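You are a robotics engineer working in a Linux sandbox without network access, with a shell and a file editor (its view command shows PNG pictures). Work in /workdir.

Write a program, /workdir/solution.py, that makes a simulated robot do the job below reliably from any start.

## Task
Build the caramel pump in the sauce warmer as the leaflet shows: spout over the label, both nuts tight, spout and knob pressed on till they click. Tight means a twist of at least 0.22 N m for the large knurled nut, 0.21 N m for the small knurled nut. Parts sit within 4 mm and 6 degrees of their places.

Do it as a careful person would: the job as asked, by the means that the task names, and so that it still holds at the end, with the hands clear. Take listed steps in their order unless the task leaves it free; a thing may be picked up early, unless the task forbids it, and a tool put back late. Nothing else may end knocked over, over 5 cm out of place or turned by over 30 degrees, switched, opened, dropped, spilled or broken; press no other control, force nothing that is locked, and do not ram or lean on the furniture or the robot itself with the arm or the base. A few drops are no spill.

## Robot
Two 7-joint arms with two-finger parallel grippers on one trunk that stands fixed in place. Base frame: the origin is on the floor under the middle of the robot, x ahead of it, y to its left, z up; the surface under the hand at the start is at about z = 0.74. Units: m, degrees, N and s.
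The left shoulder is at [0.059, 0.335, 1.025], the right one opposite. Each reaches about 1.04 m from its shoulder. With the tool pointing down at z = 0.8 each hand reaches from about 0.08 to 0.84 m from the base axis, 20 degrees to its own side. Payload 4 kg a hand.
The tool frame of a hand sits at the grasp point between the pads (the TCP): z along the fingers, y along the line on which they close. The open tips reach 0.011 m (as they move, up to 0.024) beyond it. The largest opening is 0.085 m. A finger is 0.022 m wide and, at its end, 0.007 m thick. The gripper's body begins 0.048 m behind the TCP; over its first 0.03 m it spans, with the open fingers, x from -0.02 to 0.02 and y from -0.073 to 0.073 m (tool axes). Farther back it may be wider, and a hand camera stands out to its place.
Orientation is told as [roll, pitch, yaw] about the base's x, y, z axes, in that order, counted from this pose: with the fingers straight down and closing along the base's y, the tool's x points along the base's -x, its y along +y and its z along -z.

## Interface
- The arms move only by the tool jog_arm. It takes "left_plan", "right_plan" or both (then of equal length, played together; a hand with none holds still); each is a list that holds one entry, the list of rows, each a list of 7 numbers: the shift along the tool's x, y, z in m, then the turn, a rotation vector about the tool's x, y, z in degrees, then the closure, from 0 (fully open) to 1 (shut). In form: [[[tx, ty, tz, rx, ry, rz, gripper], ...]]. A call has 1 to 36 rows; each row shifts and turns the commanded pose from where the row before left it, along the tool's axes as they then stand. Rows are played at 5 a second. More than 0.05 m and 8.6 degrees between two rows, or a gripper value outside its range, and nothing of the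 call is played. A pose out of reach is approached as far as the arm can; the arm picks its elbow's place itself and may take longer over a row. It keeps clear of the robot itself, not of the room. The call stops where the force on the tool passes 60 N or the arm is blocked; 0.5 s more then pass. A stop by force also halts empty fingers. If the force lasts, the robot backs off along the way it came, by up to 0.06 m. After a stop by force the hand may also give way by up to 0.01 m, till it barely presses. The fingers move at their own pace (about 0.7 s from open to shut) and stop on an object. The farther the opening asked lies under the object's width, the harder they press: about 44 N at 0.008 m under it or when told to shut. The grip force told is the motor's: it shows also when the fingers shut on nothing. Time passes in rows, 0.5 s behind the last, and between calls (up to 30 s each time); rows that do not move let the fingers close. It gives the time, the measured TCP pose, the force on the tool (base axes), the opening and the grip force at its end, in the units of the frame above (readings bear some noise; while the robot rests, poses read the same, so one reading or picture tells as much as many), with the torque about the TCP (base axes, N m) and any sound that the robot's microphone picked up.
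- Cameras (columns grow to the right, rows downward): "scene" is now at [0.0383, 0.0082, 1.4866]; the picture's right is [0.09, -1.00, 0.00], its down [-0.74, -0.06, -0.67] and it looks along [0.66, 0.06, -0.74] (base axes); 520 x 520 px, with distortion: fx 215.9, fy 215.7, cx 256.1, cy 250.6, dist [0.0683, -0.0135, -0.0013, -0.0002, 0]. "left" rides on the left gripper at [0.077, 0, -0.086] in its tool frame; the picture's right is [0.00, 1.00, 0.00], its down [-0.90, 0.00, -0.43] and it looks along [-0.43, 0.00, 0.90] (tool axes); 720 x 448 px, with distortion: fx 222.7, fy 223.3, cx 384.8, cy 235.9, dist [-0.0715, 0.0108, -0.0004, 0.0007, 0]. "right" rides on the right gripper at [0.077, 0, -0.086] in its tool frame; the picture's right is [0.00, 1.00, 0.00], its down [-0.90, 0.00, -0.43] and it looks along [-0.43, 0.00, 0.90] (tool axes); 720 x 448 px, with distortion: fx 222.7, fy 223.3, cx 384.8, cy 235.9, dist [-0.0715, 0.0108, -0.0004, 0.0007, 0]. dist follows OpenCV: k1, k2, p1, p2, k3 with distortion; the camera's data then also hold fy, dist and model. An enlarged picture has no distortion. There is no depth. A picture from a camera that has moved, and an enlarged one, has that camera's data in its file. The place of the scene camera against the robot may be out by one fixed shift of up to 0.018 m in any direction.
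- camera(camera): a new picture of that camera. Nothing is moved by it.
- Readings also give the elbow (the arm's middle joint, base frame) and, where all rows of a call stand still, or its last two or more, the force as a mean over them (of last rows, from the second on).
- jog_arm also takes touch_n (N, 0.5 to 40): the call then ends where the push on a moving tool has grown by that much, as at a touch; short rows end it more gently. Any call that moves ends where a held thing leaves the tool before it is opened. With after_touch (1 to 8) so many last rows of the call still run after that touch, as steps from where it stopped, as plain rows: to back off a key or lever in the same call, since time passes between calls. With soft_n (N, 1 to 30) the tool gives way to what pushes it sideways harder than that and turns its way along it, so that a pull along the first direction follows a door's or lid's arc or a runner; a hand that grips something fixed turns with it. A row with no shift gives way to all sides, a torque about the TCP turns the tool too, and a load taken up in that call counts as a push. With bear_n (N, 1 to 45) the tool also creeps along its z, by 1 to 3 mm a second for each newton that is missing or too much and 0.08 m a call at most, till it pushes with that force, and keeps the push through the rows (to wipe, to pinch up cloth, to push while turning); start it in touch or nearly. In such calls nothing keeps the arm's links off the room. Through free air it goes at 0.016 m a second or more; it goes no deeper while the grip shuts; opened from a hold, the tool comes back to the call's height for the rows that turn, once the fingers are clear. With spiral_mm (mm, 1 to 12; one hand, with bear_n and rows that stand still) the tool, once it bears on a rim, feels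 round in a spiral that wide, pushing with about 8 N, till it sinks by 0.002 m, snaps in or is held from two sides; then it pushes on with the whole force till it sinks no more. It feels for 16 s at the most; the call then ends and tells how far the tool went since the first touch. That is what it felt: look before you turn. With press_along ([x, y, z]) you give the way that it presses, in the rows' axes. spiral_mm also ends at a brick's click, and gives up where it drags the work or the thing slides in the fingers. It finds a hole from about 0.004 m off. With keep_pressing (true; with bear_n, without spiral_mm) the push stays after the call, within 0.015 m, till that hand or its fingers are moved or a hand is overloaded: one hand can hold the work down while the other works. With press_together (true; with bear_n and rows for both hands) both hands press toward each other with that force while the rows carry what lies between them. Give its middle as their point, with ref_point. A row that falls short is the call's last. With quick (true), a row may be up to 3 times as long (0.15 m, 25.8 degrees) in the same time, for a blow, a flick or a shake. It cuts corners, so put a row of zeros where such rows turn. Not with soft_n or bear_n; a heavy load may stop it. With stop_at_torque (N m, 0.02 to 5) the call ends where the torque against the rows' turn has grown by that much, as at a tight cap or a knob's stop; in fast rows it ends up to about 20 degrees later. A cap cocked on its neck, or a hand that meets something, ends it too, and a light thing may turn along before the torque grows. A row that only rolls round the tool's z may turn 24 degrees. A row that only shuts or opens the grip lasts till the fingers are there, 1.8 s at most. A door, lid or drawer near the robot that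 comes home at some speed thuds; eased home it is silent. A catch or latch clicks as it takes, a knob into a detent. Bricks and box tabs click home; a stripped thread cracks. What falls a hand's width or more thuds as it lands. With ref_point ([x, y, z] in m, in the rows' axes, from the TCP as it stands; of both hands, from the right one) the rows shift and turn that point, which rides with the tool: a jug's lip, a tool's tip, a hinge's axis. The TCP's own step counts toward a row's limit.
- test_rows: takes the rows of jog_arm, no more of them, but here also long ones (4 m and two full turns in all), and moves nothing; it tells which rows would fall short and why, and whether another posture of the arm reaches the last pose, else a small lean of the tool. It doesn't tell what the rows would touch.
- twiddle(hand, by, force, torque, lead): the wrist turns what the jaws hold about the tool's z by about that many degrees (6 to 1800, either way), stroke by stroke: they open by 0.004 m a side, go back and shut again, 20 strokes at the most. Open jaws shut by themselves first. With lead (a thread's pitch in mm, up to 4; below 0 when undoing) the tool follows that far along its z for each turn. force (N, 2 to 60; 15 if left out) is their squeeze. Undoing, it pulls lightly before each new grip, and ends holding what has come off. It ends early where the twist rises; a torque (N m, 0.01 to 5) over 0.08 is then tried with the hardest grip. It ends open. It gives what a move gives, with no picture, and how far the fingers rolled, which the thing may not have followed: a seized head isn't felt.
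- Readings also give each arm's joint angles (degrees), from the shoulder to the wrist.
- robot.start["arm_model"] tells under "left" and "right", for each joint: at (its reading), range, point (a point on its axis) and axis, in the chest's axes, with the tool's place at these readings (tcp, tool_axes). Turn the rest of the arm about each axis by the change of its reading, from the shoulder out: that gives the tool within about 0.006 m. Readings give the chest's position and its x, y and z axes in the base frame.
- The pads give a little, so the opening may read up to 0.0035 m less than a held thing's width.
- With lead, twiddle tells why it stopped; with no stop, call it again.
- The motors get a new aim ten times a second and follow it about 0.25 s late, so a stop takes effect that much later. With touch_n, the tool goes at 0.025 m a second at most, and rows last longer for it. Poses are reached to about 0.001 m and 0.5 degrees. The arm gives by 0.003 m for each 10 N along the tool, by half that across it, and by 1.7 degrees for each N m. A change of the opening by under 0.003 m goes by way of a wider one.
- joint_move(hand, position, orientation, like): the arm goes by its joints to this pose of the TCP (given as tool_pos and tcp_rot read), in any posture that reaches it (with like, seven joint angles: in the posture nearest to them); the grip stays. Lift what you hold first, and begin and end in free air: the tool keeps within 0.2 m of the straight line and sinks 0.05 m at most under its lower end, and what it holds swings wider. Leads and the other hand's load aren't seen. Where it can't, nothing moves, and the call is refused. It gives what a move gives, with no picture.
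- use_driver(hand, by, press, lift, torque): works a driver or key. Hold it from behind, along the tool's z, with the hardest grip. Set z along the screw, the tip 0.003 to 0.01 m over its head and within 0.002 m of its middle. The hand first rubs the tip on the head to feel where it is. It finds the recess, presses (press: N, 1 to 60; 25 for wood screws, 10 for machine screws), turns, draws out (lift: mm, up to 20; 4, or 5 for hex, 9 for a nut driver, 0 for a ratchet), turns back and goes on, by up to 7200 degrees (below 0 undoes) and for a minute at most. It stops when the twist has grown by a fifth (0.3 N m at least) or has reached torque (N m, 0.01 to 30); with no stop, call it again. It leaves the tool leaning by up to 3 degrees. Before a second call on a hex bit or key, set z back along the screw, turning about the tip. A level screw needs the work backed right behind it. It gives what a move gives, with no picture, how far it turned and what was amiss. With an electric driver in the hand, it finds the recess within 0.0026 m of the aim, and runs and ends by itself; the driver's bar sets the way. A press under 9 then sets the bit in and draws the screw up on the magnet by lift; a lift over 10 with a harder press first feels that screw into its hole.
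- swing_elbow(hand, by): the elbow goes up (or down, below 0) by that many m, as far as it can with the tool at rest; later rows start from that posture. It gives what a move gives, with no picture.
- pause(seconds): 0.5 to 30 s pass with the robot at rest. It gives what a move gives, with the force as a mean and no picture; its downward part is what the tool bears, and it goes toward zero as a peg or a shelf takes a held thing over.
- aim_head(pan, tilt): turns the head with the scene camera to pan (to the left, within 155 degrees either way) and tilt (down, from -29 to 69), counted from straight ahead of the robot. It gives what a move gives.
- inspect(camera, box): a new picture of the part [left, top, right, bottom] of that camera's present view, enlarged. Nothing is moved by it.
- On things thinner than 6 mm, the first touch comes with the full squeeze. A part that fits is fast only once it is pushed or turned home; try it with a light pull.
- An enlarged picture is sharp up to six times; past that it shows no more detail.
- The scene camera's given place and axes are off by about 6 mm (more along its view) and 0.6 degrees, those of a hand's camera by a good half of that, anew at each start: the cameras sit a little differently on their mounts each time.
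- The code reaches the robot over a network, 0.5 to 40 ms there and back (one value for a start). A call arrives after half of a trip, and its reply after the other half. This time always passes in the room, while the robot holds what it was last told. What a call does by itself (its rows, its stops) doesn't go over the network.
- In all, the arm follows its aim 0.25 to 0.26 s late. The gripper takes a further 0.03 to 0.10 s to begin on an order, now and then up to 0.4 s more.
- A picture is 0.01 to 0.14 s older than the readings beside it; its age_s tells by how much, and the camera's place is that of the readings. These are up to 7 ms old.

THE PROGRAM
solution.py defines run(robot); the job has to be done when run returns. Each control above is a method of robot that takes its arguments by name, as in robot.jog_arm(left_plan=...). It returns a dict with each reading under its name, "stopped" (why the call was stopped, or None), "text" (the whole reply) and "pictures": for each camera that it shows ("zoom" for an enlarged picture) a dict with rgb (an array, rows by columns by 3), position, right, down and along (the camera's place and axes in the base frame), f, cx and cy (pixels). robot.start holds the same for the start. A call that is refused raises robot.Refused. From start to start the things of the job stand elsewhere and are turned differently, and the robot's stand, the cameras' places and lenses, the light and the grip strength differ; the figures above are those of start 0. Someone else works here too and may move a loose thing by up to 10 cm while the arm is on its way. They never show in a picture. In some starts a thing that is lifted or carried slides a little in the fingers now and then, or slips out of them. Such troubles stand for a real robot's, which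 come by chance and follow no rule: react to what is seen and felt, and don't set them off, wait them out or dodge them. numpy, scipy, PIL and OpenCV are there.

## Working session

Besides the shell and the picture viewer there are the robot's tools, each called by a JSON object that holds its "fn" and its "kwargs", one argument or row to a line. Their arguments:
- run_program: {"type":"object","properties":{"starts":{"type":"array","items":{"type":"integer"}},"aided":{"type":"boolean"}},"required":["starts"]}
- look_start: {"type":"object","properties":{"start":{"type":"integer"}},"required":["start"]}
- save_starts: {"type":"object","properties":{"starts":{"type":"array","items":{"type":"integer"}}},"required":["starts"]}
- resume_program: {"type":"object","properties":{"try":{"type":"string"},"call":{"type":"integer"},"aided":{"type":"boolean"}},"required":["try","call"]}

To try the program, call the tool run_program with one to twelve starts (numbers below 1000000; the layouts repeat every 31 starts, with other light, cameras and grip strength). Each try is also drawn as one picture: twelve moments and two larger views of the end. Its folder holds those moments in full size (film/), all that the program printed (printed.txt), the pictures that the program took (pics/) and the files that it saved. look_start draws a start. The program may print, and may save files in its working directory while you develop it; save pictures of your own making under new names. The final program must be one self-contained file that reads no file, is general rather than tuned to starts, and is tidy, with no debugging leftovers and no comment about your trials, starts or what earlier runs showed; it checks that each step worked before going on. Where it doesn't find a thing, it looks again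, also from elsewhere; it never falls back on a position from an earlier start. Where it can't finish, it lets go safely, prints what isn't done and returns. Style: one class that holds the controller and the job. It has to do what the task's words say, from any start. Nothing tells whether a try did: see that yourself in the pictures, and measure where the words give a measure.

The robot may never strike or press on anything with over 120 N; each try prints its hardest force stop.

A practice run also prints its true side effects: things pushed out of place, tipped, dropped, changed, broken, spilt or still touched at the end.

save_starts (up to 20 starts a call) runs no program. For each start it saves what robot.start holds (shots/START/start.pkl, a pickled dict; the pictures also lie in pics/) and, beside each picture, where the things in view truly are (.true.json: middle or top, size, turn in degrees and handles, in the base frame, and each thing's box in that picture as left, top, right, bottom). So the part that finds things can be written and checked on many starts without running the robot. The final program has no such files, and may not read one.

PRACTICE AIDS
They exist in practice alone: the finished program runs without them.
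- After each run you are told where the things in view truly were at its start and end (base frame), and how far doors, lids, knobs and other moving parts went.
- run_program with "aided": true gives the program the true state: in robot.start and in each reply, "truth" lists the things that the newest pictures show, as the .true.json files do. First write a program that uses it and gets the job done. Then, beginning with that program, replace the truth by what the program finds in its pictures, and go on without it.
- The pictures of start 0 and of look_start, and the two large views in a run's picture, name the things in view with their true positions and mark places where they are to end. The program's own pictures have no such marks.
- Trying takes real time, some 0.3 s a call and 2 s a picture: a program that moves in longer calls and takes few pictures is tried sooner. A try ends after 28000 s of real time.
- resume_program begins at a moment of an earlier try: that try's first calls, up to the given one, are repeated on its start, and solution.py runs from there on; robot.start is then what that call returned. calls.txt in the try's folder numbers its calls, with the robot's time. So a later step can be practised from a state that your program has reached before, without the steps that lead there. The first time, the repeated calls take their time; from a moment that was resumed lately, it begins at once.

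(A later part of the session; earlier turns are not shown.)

{"fn": "run_program", "kwargs": {
  "starts": [268,269,270,271,272,273,274,275,276,277],
  "aided": true
}}

```text
start 268: the program ran to its end; ended at 1549 s after 596 calls; force stops 0; side effects: none; picture: runs/035_start268/film.png
truly, at the start (base frame, m): sauce well middle [0.568, 0.114, 0.787], turned -169.0 degrees; pump body middle [0.727, 0.135, 0.796], turned 166.0 degrees; large valve ball middle [0.479, 0.105, 0.749], turned 81.0 degrees; small valve ball middle [0.687, -0.241, 0.746], turned 160.0 degrees; pump spring middle [0.873, -0.321, 0.767], turned -151.0 degrees; pump plunger middle [0.579, -0.143, 0.749], turned -82.0 degrees; pump cover middle [0.652, 0.288, 0.745], turned -160.0 degrees; portion collar middle [0.84, -0.269, 0.746], turned -67.0 degrees; portion collar middle [0.562, -0.53, 0.746], turned -123.0 degrees; large knurled nut middle [0.501, -0.094, 0.749], turned 79.0 degrees; small knurled nut middle [0.645, -0.411, 0.749], turned 108.0 degrees; pump spout middle [0.81, -0.456, 0.749], turned -82.0 degrees; brown pump knob middle [0.738, -0.268, 0.752], turned -40.0 degrees; drying board middle [0.575, -0.325, 0.753], turned -90.0 degrees; leaflet middle [0.895, 0.207, 0.873], turned -88.0 degrees
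truly, at the end (base frame, m): sauce well middle [0.659, -0.06, 0.799], turned -91.0 degrees; pump body middle [0.659, -0.059, 0.812], turned -90.0 degrees; large valve ball middle [0.686, -0.059, 0.775], turned 19.0 degrees; small valve ball middle [0.622, -0.06, 0.772], turned 156.0 degrees; pump spring middle [0.686, -0.059, 0.813], turned -89.0 degrees; pump plunger middle [0.687, -0.06, 0.885], turned -143.0 degrees; pump cover middle [0.658, -0.059, 0.852], turned -90.0 degrees; portion collar middle [0.84, -0.269, 0.746], turned -67.0 degrees; portion collar middle [0.562, -0.53, 0.746], turned -123.0 degrees; large knurled nut middle [0.687, -0.059, 0.866], turned 14.0 degrees; small knurled nut middle [0.623, -0.059, 0.866], turned 124.0 degrees; pump spout middle [0.81, -0.456, 0.749], turned -82.0 degrees; brown pump knob middle [0.738, -0.268, 0.752], turned -40.0 degrees; drying board middle [0.575, -0.325, 0.753], turned -90.0 degrees; leaflet middle [0.895, 0.207, 0.873], turned -88.0 degrees; red tape gun middle [0.467, 0.895, 0.769], turned -70.0 degrees
[-0.2  0.6  0. ] tilt 0.0/0 |body err[2.1 2.1 0.6] tilt 0.1/0 yaw0.0 |plunger err[ 0.7  2.1 -0.1] tilt 2.3/1
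596 1549s tighten True
596 1549s ===== spout cpu 392
596 1549s end cpu 392 125 pics 356 MB

start 269: the program ran to its end; ended at 1258 s after 494 calls; force stops 0; side effects: none; picture: runs/035_start269/film.png
truly, at the start (base frame, m): sauce well middle [0.612, 0.19, 0.787], turned -101.0 degrees; pump body middle [0.455, 0.253, 0.796], turned -5.0 degrees; large valve ball middle [0.629, -0.056, 0.749], turned 117.0 degrees; small valve ball middle [0.685, -0.329, 0.746], turned -171.0 degrees; pump spring middle [0.695, -0.159, 0.767], turned 178.0 degrees; pump plunger middle [0.681, -0.079, 0.784], turned 161.0 degrees; pump cover middle [0.625, 0.389, 0.745], turned -20.0 degrees; portion collar middle [0.435, -0.196, 0.746], turned -106.0 degrees; portion collar middle [0.678, -0.442, 0.746], turned 56.0 degrees; large knurled nut middle [0.444, -0.001, 0.749], turned 55.0 degrees; small knurled nut middle [0.622, -0.146, 0.749], turned -127.0 degrees; pump spout middle [0.59, -0.344, 0.749], turned 122.0 degrees; brown pump knob middle [0.74, -0.252, 0.752], turned -84.0 degrees; drying board middle [0.525, -0.225, 0.753], turned -90.0 degrees; leaflet middle [0.84, 0.339, 0.873], turned -92.0 degrees
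truly, at the end (base frame, m): sauce well middle [0.61, 0.04, 0.799], turned -90.0 degrees; pump body middle [0.61, 0.04, 0.812], turned -89.0 degrees; small valve ball middle [0.574, 0.038, 0.772], turned -143.0 degrees; pump spring middle [0.637, 0.041, 0.813], turned 86.0 degrees; pump plunger middle [0.638, 0.041, 0.885], turned 159.0 degrees; pump cover middle [0.611, 0.039, 0.852], turned -89.0 degrees; portion collar middle [0.435, -0.196, 0.746], turned -106.0 degrees; portion collar middle [0.678, -0.442, 0.746], turned 56.0 degrees; large knurled nut middle [0.638, 0.04, 0.866], turned 44.0 degrees; small knurled nut middle [0.574, 0.04, 0.866], turned -124.0 degrees; pump spout middle [0.59, -0.344, 0.749], turned 122.0 degrees; brown pump knob middle [0.74, -0.252, 0.752], turned -84.0 degrees; leaflet middle [0.84, 0.339, 0.873], turned -92.0 degrees; drying board middle [0.525, -0.225, 0.753], turned -90.0 degrees
   0.2 -0. ] tilt 0.0/0 |body err[ 0.4 -1.2  0.4] tilt 0.1/0 yaw-0.2 |plunger err[-0.7 -0.6 -0. ] tilt 0.8/0
494 1258s tighten True
494 1258s ===== spout cpu 322
494 1258s end cpu 322 104 pics 350 MB

start 270: the program ran to its end; ended at 1725 s after 705 calls; force stops 0; side effects: none; picture: runs/035_start270/film.png
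truly, at the start (base frame, m): sauce well middle [0.651, -0.026, 0.787], turned 10.0 degrees; pump body middle [0.459, 0.063, 0.796], turned 67.0 degrees; large valve ball middle [0.792, -0.239, 0.749], turned -53.0 degrees; small valve ball middle [0.426, -0.202, 0.746], turned 15.0 degrees; pump spring middle [0.518, -0.371, 0.752], turned 106.0 degrees; pump plunger middle [0.462, -0.123, 0.784], turned -5.0 degrees; pump cover middle [0.603, 0.147, 0.745], turned -143.0 degrees; portion collar middle [0.765, -0.508, 0.746], turned 28.0 degrees; portion collar middle [0.597, -0.496, 0.746], turned 88.0 degrees; large knurled nut middle [0.761, -0.222, 0.749], turned 116.0 degrees; small knurled nut middle [0.554, -0.61, 0.749], turned -55.0 degrees; pump spout middle [0.754, -0.306, 0.749], turned -80.0 degrees; brown pump knob middle [0.656, -0.341, 0.752], turned 11.0 degrees; drying board middle [0.464, -0.446, 0.753], turned -83.0 degrees
truly, at the end (base frame, m): sauce well middle [0.61, -0.161, 0.799], turned -90.0 degrees; pump body middle [0.609, -0.161, 0.812], turned -89.0 degrees; large valve ball middle [0.637, -0.161, 0.775], turned -160.0 degrees; small valve ball middle [0.573, -0.162, 0.772], turned 12.0 degrees; pump spring middle [0.637, -0.161, 0.813], turned 52.0 degrees; pump plunger middle [0.637, -0.16, 0.885], turned -162.0 degrees; pump cover middle [0.609, -0.16, 0.852], turned 91.0 degrees; portion collar middle [0.765, -0.508, 0.746], turned 28.0 degrees; portion collar middle [0.596, -0.498, 0.746], turned 84.0 degrees; large knurled nut middle [0.637, -0.16, 0.866], turned 121.0 degrees; small knurled nut middle [0.573, -0.161, 0.866], turned -176.0 degrees; pump spout middle [0.754, -0.306, 0.749], turned -80.0 degrees; brown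 pump knob middle [0.688, -0.325, 0.752], turned 0.0 degrees; drying board middle [0.463, -0.446, 0.753], turned -83.0 degrees; red tape gun middle [0.418, 0.795, 0.769], turned -70.0 degrees; shipping label middle [0.605, 0.85, 0.815], turned -90.0 degrees
-0.1  0.1  0. ] tilt 0.0/0 |body err[0.7 2.4 0.6] tilt 0.0/0 yaw-1.4 |plunger err[ 0.3  0.3 -0.1] tilt 2.1/0
705 1725s tighten True
705 1725s ===== spout cpu 421
705 1725s end cpu 421 148 pics 395 MB

start 271: the program ran to its end; ended at 1607 s after 620 calls; force stops 0; side effects: none; picture: runs/035_start271/film.png
truly, at the start (base frame, m): sauce well middle [0.555, 0.156, 0.787], turned -107.0 degrees; pump body middle [0.69, 0.355, 0.796], turned -24.0 degrees; large valve ball middle [0.51, 0.03, 0.749], turned 131.0 degrees; pump spring middle [0.677, -0.526, 0.767], turned 153.0 degrees; pump plunger middle [0.688, -0.273, 0.784], turned -173.0 degrees; pump cover middle [0.545, 0.371, 0.745], turned -156.0 degrees; portion collar middle [0.494, -0.054, 0.746], turned -90.0 degrees; portion collar middle [0.721, -0.118, 0.746], turned 41.0 degrees; large knurled nut middle [0.674, 0.139, 0.749], turned 136.0 degrees; small knurled nut middle [0.657, -0.348, 0.749], turned 106.0 degrees; pump spout middle [0.816, -0.446, 0.749], turned 117.0 degrees; brown pump knob middle [0.823, -0.167, 0.752], turned -159.0 degrees
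truly, at the end (base frame, m): sauce well middle [0.659, -0.01, 0.799], turned -91.0 degrees; pump body middle [0.659, -0.01, 0.812], turned -92.0 degrees; large valve ball middle [0.687, -0.011, 0.775], turned 129.0 degrees; pump spring middle [0.687, -0.01, 0.813], turned -173.0 degrees; pump plunger middle [0.687, -0.01, 0.885], turned -126.0 degrees; pump cover middle [0.659, -0.009, 0.852], turned -92.0 degrees; portion collar middle [0.494, -0.054, 0.746], turned -90.0 degrees; portion collar middle [0.721, -0.118, 0.746], turned 41.0 degrees; large knurled nut middle [0.3, 0.417, 0.761], turned 32.0 degrees; small knurled nut middle [0.623, -0.008, 0.866], turned 45.0 degrees; pump spout middle [0.816, -0.446, 0.749], turned 117.0 degrees; brown pump knob middle [0.823, -0.167, 0.752], turned -159.0 degrees
~~~~~~~~^^^
  File "solution.py", line 1676, in plan_drag
    raise RuntimeError(f'no hand gets at the {thing.name}')
RuntimeError: no hand gets at the large nut
620 1607s end cpu 508 159 pics 385 MB

start 272: the program ran to its end; ended at 1020 s after 399 calls; force stops 0; side effects: none; picture: runs/035_start272/film.png
truly, at the start (base frame, m): sauce well middle [0.654, 0.207, 0.787], turned -13.0 degrees; pump body middle [0.651, 0.376, 0.796], turned -146.0 degrees; large valve ball middle [0.444, 0.155, 0.749], turned 132.0 degrees; small valve ball middle [0.627, -0.237, 0.746], turned 0.0 degrees; pump spring middle [0.702, -0.286, 0.767], turned 61.0 degrees; pump plunger middle [0.436, -0.181, 0.784], turned -19.0 degrees; pump cover middle [0.5, 0.326, 0.745], turned -146.0 degrees; portion collar middle [0.674, -0.04, 0.746], turned -153.0 degrees; portion collar middle [0.638, -0.323, 0.746], turned 38.0 degrees;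 large knurled nut middle [0.634, -0.145, 0.749], turned 31.0 degrees; small knurled nut middle [0.455, 0.089, 0.749], turned 74.0 degrees; pump spout middle [0.81, -0.205, 0.749], turned 48.0 degrees; brown pump knob middle [0.655, -0.417, 0.752], turned 36.0 degrees; drying board middle [0.525, -0.225, 0.753], turned -90.0 degrees
truly, at the end (base frame, m): sauce well middle [0.609, 0.04, 0.799], turned -90.0 degrees; pump body middle [0.608, 0.041, 0.812], turned -89.0 degrees; large valve ball middle [0.636, 0.042, 0.775], turned 62.0 degrees; small valve ball middle [0.572, 0.04, 0.772], turned 19.0 degrees; pump spring middle [0.636, 0.041, 0.813], turned 92.0 degrees; pump plunger middle [0.637, 0.041, 0.885], turned -64.0 degrees; pump cover middle [0.608, 0.041, 0.852], turned -89.0 degrees; portion collar middle [0.674, -0.04, 0.746], turned -153.0 degrees; portion collar middle [0.638, -0.323, 0.746], turned 38.0 degrees; large knurled nut middle [0.636, 0.041, 0.866], turned 33.0 degrees; small knurled nut middle [0.572, 0.04, 0.866], turned 46.0 degrees; pump spout middle [0.81, -0.205, 0.749], turned 48.0 degrees; brown pump knob middle [0.655, -0.417, 0.752], turned 36.0 degrees; drying board middle [0.525, -0.225, 0.753], turned -90.0 degrees; leaflet middle [0.882, 0.28, 0.873], turned -86.0 degrees
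err[0.1 0.1 0. ] tilt 0.0/0 |body err[0.5 1.1 0.3] tilt 0.2/0 yaw-0.8 |plunger err[-0.4  0.5 -0. ] tilt 0.2/0
399 1020s tighten True
399 1020s ===== spout cpu 221
399 1020s end cpu 221 80 pics 352 MB

start 273: the program ran to its end; ended at 1668 s after 645 calls; force stops 0; side effects: none; picture: runs/035_start273/film.png
truly, at the start (base frame, m): sauce well middle [0.52, 0.036, 0.787], turned 97.0 degrees; pump body middle [0.437, 0.195, 0.796], turned 8.0 degrees; large valve ball middle [0.7, 0.026, 0.749], turned -39.0 degrees; pump plunger middle [0.623, -0.276, 0.784], turned -43.0 degrees; pump cover middle [0.671, 0.133, 0.745], turned 15.0 degrees; portion collar middle [0.616, -0.21, 0.746], turned -132.0 degrees; portion collar middle [0.695, -0.29, 0.746], turned -132.0 degrees; large knurled nut middle [0.432, -0.337, 0.749], turned 161.0 degrees; small knurled nut middle [0.771, -0.276, 0.749], turned -109.0 degrees; pump spout middle [0.479, -0.579, 0.749], turned -134.0 degrees; brown pump knob middle [0.824, -0.455, 0.752], turned -63.0 degrees; drying board middle [0.525, -0.375, 0.753], turned -90.0 degrees
truly, at the end (base frame, m): sauce well middle [0.611, -0.109, 0.799], turned 90.0 degrees; pump body middle [0.612, -0.108, 0.812], turned -90.0 degrees; large valve ball middle [0.64, -0.108, 0.775], turned 60.0 degrees; pump plunger middle [0.64, -0.107, 0.885], turned -173.0 degrees; pump cover middle [0.611, -0.108, 0.852], turned -90.0 degrees; portion collar middle [0.612, -0.21, 0.746], turned -130.0 degrees; portion collar middle [0.695, -0.29, 0.746], turned -132.0 degrees; large knurled nut middle [0.432, -0.337, 0.749], turned 161.0 degrees; small knurled nut middle [0.96, -0.442, 0.755], turned 114.0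 degrees; pump spout middle [0.479, -0.579, 0.749], turned -134.0 degrees; brown pump knob middle [0.824, -0.455, 0.752], turned -63.0 degrees; red tape gun middle [0.417, 0.845, 0.769], turned -70.0 degrees; drying board middle [0.525, -0.378, 0.753], turned -90.0 degrees
~~~~~~~~^^^
  File "solution.py", line 1676, in plan_drag
    raise RuntimeError(f'no hand gets at the {thing.name}')
RuntimeError: no hand gets at the small nut
645 1668s end cpu 654 192 pics 371 MB

start 274: the program ran to its end; ended at 1437 s after 521 calls; force stops 0; side effects: none; picture: runs/035_start274/film.png
truly, at the start (base frame, m): sauce well middle [0.671, 0.207, 0.787], turned -156.0 degrees; pump body middle [0.606, 0.333, 0.796], turned -73.0 degrees; large valve ball middle [0.437, -0.292, 0.749], turned 5.0 degrees; small valve ball middle [0.77, -0.068, 0.746], turned -153.0 degrees; pump spring middle [0.637, -0.172, 0.767], turned -57.0 degrees; pump plunger middle [0.726, -0.032, 0.784], turned 6.0 degrees; pump cover middle [0.468, 0.179, 0.745], turned -3.0 degrees; portion collar middle [0.864, -0.272, 0.746], turned 171.0 degrees; portion collar middle [0.598, -0.483, 0.746], turned 115.0 degrees; large knurled nut middle [0.443, -0.07, 0.749], turned -136.0 degrees; small knurled nut middle [0.647, -0.041, 0.749], turned 162.0 degrees; pump spout middle [0.724, -0.357, 0.749], turned -86.0 degrees; brown pump knob middle [0.705, -0.231, 0.752], turned -169.0 degrees; drying board middle [0.525, -0.225, 0.753], turned -90.0 degrees; leaflet middle [0.86, 0.246, 0.873], turned -85.0 degrees
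truly, at the end (base frame, m): sauce well middle [0.61, 0.04, 0.799], turned 90.0 degrees; pump body middle [0.611, 0.04, 0.812], turned -90.0 degrees; large valve ball middle [0.639, 0.041, 0.775], turned 21.0 degrees; pump spring middle [0.639, 0.041, 0.813], turned -42.0 degrees; pump plunger middle [0.639, 0.041, 0.885], turned 49.0 degrees; pump cover middle [0.612, 0.04, 0.852], turned -90.0 degrees; portion collar middle [0.864, -0.272, 0.746], turned 171.0 degrees; portion collar middle [0.598, -0.483, 0.746], turned 115.0 degrees; large knurled nut middle [0.639, 0.041, 0.866], turned -139.0 degrees; small knurled nut middle [0.575, 0.04, 0.866], turned -56.0 degrees; pump spout middle [0.724, -0.357, 0.749], turned -86.0 degrees; brown pump knob middle [0.705, -0.231, 0.752], turned -169.0 degrees; leaflet middle [0.86, 0.246, 0.873], turned -85.0 degrees; drying board middle [0.525, -0.225, 0.753], turned -90.0 degrees
.1  0.4 -0. ] tilt 0.0/0 |body err[-0.4  2.8  0.4] tilt 0.1/0 yaw0.5 |plunger err[-0.1  1.5 -0.1] tilt 1.7/0
521 1438s tighten True
521 1438s ===== spout cpu 400
521 1438s end cpu 400 121 pics 388 MB

start 275: the program ran to its end; ended at 1557 s after 668 calls; force stops 0; side effects: none; picture: runs/035_start275/film.png
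truly, at the start (base frame, m): sauce well middle [0.608, -0.01, 0.787], turned -51.0 degrees; pump body middle [0.413, 0.199, 0.796], turned -122.0 degrees; large valve ball middle [0.831, -0.333, 0.749], turned -94.0 degrees; small valve ball middle [0.496, -0.176, 0.746], turned -61.0 degrees; pump spring middle [0.451, -0.527, 0.767], turned 152.0 degrees; pump plunger middle [0.406, -0.251, 0.784], turned -10.0 degrees; pump cover middle [0.657, 0.174, 0.745], turned -95.0 degrees; portion collar middle [0.492, -0.105, 0.746], turned 5.0 degrees; portion collar middle [0.826, -0.593, 0.746], turned 122.0 degrees; large knurled nut middle [0.663, -0.437, 0.749], turned -75.0 degrees; small knurled nut middle [0.705, -0.367, 0.749], turned -156.0 degrees; pump spout middle [0.577, -0.641, 0.749], turned -71.0 degrees; brown pump knob middle [0.462, -0.282, 0.752], turned -111.0 degrees; drying board middle [0.575, -0.425, 0.753], turned -90.0 degrees
truly, at the end (base frame, m): sauce well middle [0.66, -0.16, 0.799], turned -91.0 degrees; pump body middle [0.66, -0.159, 0.812], turned -91.0 degrees; small valve ball middle [0.623, -0.157, 0.772], turned -17.0 degrees; pump spring middle [0.687, -0.16, 0.813], turned -164.0 degrees; pump plunger middle [0.687, -0.16, 0.885], turned -14.0 degrees; pump cover middle [0.658, -0.158, 0.852], turned -91.0 degrees; portion collar middle [0.492, -0.105, 0.746], turned 5.0 degrees; portion collar middle [0.826, -0.593, 0.746], turned 122.0 degrees; large knurled nut middle [0.688, -0.159, 0.866], turned -119.0 degrees; small knurled nut middle [0.624, -0.158, 0.866], turned 97.0 degrees; pump spout middle [0.577, -0.641, 0.749], turned -71.0 degrees; brown pump knob middle [0.462, -0.282, 0.752], turned -111.0 degrees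; drying board middle [0.575, -0.425, 0.753], turned -90.0 degrees; red tape gun middle [0.468, 0.795, 0.769], turned -70.0 degrees; leaflet middle [0.935, 0.013, 0.873], turned -89.0 degrees; shipping label middle [0.655, 0.85, 0.815], turned -90.0 degrees
.7  0.   0. ] tilt 0.0/0 |body err[-0.1  0.7  0.7] tilt 0.1/0 yaw0.8 |plunger err[ 0.8  2.1 -0.2] tilt 2.5/0
668 1557s tighten True
668 1557s ===== spout cpu 336
668 1557s end cpu 336 114 pics 349 MB

start 276: the program ran to its end; ended at 1868 s after 738 calls; force stops 0; side effects: none; picture: runs/035_start276/film.png
truly, at the start (base frame, m): sauce well middle [0.624, 0.182, 0.787], turned -65.0 degrees; pump body middle [0.653, 0.37, 0.796], turned -55.0 degrees; large valve ball middle [0.766, -0.238, 0.749], turned -88.0 degrees; small valve ball middle [0.618, -0.295, 0.746], turned -118.0 degrees; pump spring middle [0.424, 0.022, 0.767], turned -158.0 degrees; pump plunger middle [0.725, -0.064, 0.784], turned 93.0 degrees; pump cover middle [0.385, 0.164, 0.745], turned 56.0 degrees; portion collar middle [0.813, -0.012, 0.746], turned -99.0 degrees; portion collar middle [0.752, -0.148, 0.746], turned -94.0 degrees; large knurled nut middle [0.655, -0.086, 0.749], turned 36.0 degrees; small knurled nut middle [0.337, -0.116, 0.749], turned 36.0 degrees; pump spout middle [0.702, -0.282, 0.749], turned 143.0 degrees; brown pump knob middle [0.489, -0.013, 0.752], turned 55.0 degrees; drying board middle [0.525, -0.225, 0.753], turned -90.0 degrees; leaflet middle [0.868, 0.241, 0.873], turned -100.0 degrees
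truly, at the end (base frame, m): sauce well middle [0.609, 0.04, 0.799], turned -91.0 degrees; pump body middle [0.609, 0.04, 0.812], turned -92.0 degrees; large valve ball middle [0.637, 0.04, 0.775], turned -112.0 degrees; small valve ball middle [0.573, 0.041, 0.772], turned -81.0 degrees; pump spring middle [0.637, 0.04, 0.813], turned 126.0 degrees; pump plunger middle [0.638, 0.034, 0.885], turned -155.0 degrees; pump cover middle [0.609, 0.041, 0.852], turned -92.0 degrees; portion collar middle [0.813, -0.012, 0.746], turned -99.0 degrees; portion collar middle [0.752, -0.148, 0.746], turned -94.0 degrees; large knurled nut middle [0.639, 0.024, 0.913], turned 4.0 degrees; small knurled nut middle [0.573, 0.041, 0.866], turned 25.0 degrees; pump spout middle [0.702, -0.282, 0.749], turned 143.0 degrees; brown pump knob middle [0.489, -0.013, 0.752], turned 55.0 degrees
~~~~~~~~^^^
  File "solution.py", line 1676, in plan_drag
    raise RuntimeError(f'no hand gets at the {thing.name}')
RuntimeError: no hand gets at the large nut
738 1868s end cpu 565 200 pics 423 MB

start 277: the program ran to its end; ended at 1515 s after 581 calls; force stops 0; side effects: none; picture: runs/035_start277/film.png
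truly, at the start (base frame, m): sauce well middle [0.493, 0.141, 0.787], turned -101.0 degrees; pump body middle [0.586, 0.257, 0.796], turned 79.0 degrees; large valve ball middle [0.445, 0.049, 0.749], turned 96.0 degrees; small valve ball middle [0.708, -0.277, 0.746], turned -13.0 degrees; pump spring middle [0.449, -0.123, 0.767], turned 15.0 degrees; pump plunger middle [0.601, -0.214, 0.749], turned 27.0 degrees; pump cover middle [0.529, 0.411, 0.745], turned -115.0 degrees; portion collar middle [0.558, 0.053, 0.746], turned 156.0 degrees; portion collar middle [0.636, -0.216, 0.746], turned 10.0 degrees; large knurled nut middle [0.781, -0.169, 0.749], turned 2.0 degrees; small knurled nut middle [0.387, -0.436, 0.749], turned -9.0 degrees; pump spout middle [0.71, -0.367, 0.749], turned 6.0 degrees; brown pump knob middle [0.432, -0.295, 0.752], turned 18.0 degrees; drying board middle [0.525, -0.325, 0.753], turned -90.0 degrees; leaflet middle [0.861, 0.231, 0.873], turned -78.0 degrees
truly, at the end (base frame, m): sauce well middle [0.61, -0.06, 0.799], turned -91.0 degrees; pump body middle [0.609, -0.06, 0.812], turned -92.0 degrees; large valve ball middle [0.637, -0.06, 0.775], turned -132.0 degrees; small valve ball middle [0.574, -0.058, 0.772], turned 14.0 degrees; pump spring middle [0.637, -0.061, 0.813], turned -92.0 degrees; pump plunger middle [0.638, -0.061, 0.885], turned -86.0 degrees; pump cover middle [0.609, -0.059, 0.852], turned -92.0 degrees; portion collar middle [0.558, 0.053, 0.746], turned 156.0 degrees; portion collar middle [0.636, -0.216, 0.746], turned 10.0 degrees; large knurled nut middle [0.637, -0.061, 0.866], turned 10.0 degrees; small knurled nut middle [0.573, -0.058, 0.866], turned -28.0 degrees; pump spout middle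 [0.71, -0.367, 0.749], turned 6.0 degrees; brown pump knob middle [0.432, -0.295, 0.752], turned 18.0 degrees; drying board middle [0.525, -0.325, 0.753], turned -90.0 degrees; red tape gun middle [0.417, 0.895, 0.769], turned -70.0 degrees
.2  0.3  0. ] tilt 0.0/0 |body err[ 1.1 -0.7  0.5] tilt 0.1/0 yaw2.7 |plunger err[-1.  -0.5 -0. ] tilt 1.5/0
581 1515s tighten True
581 1515s ===== spout cpu 366
581 1515s end cpu 366 107 pics 365 MB
```

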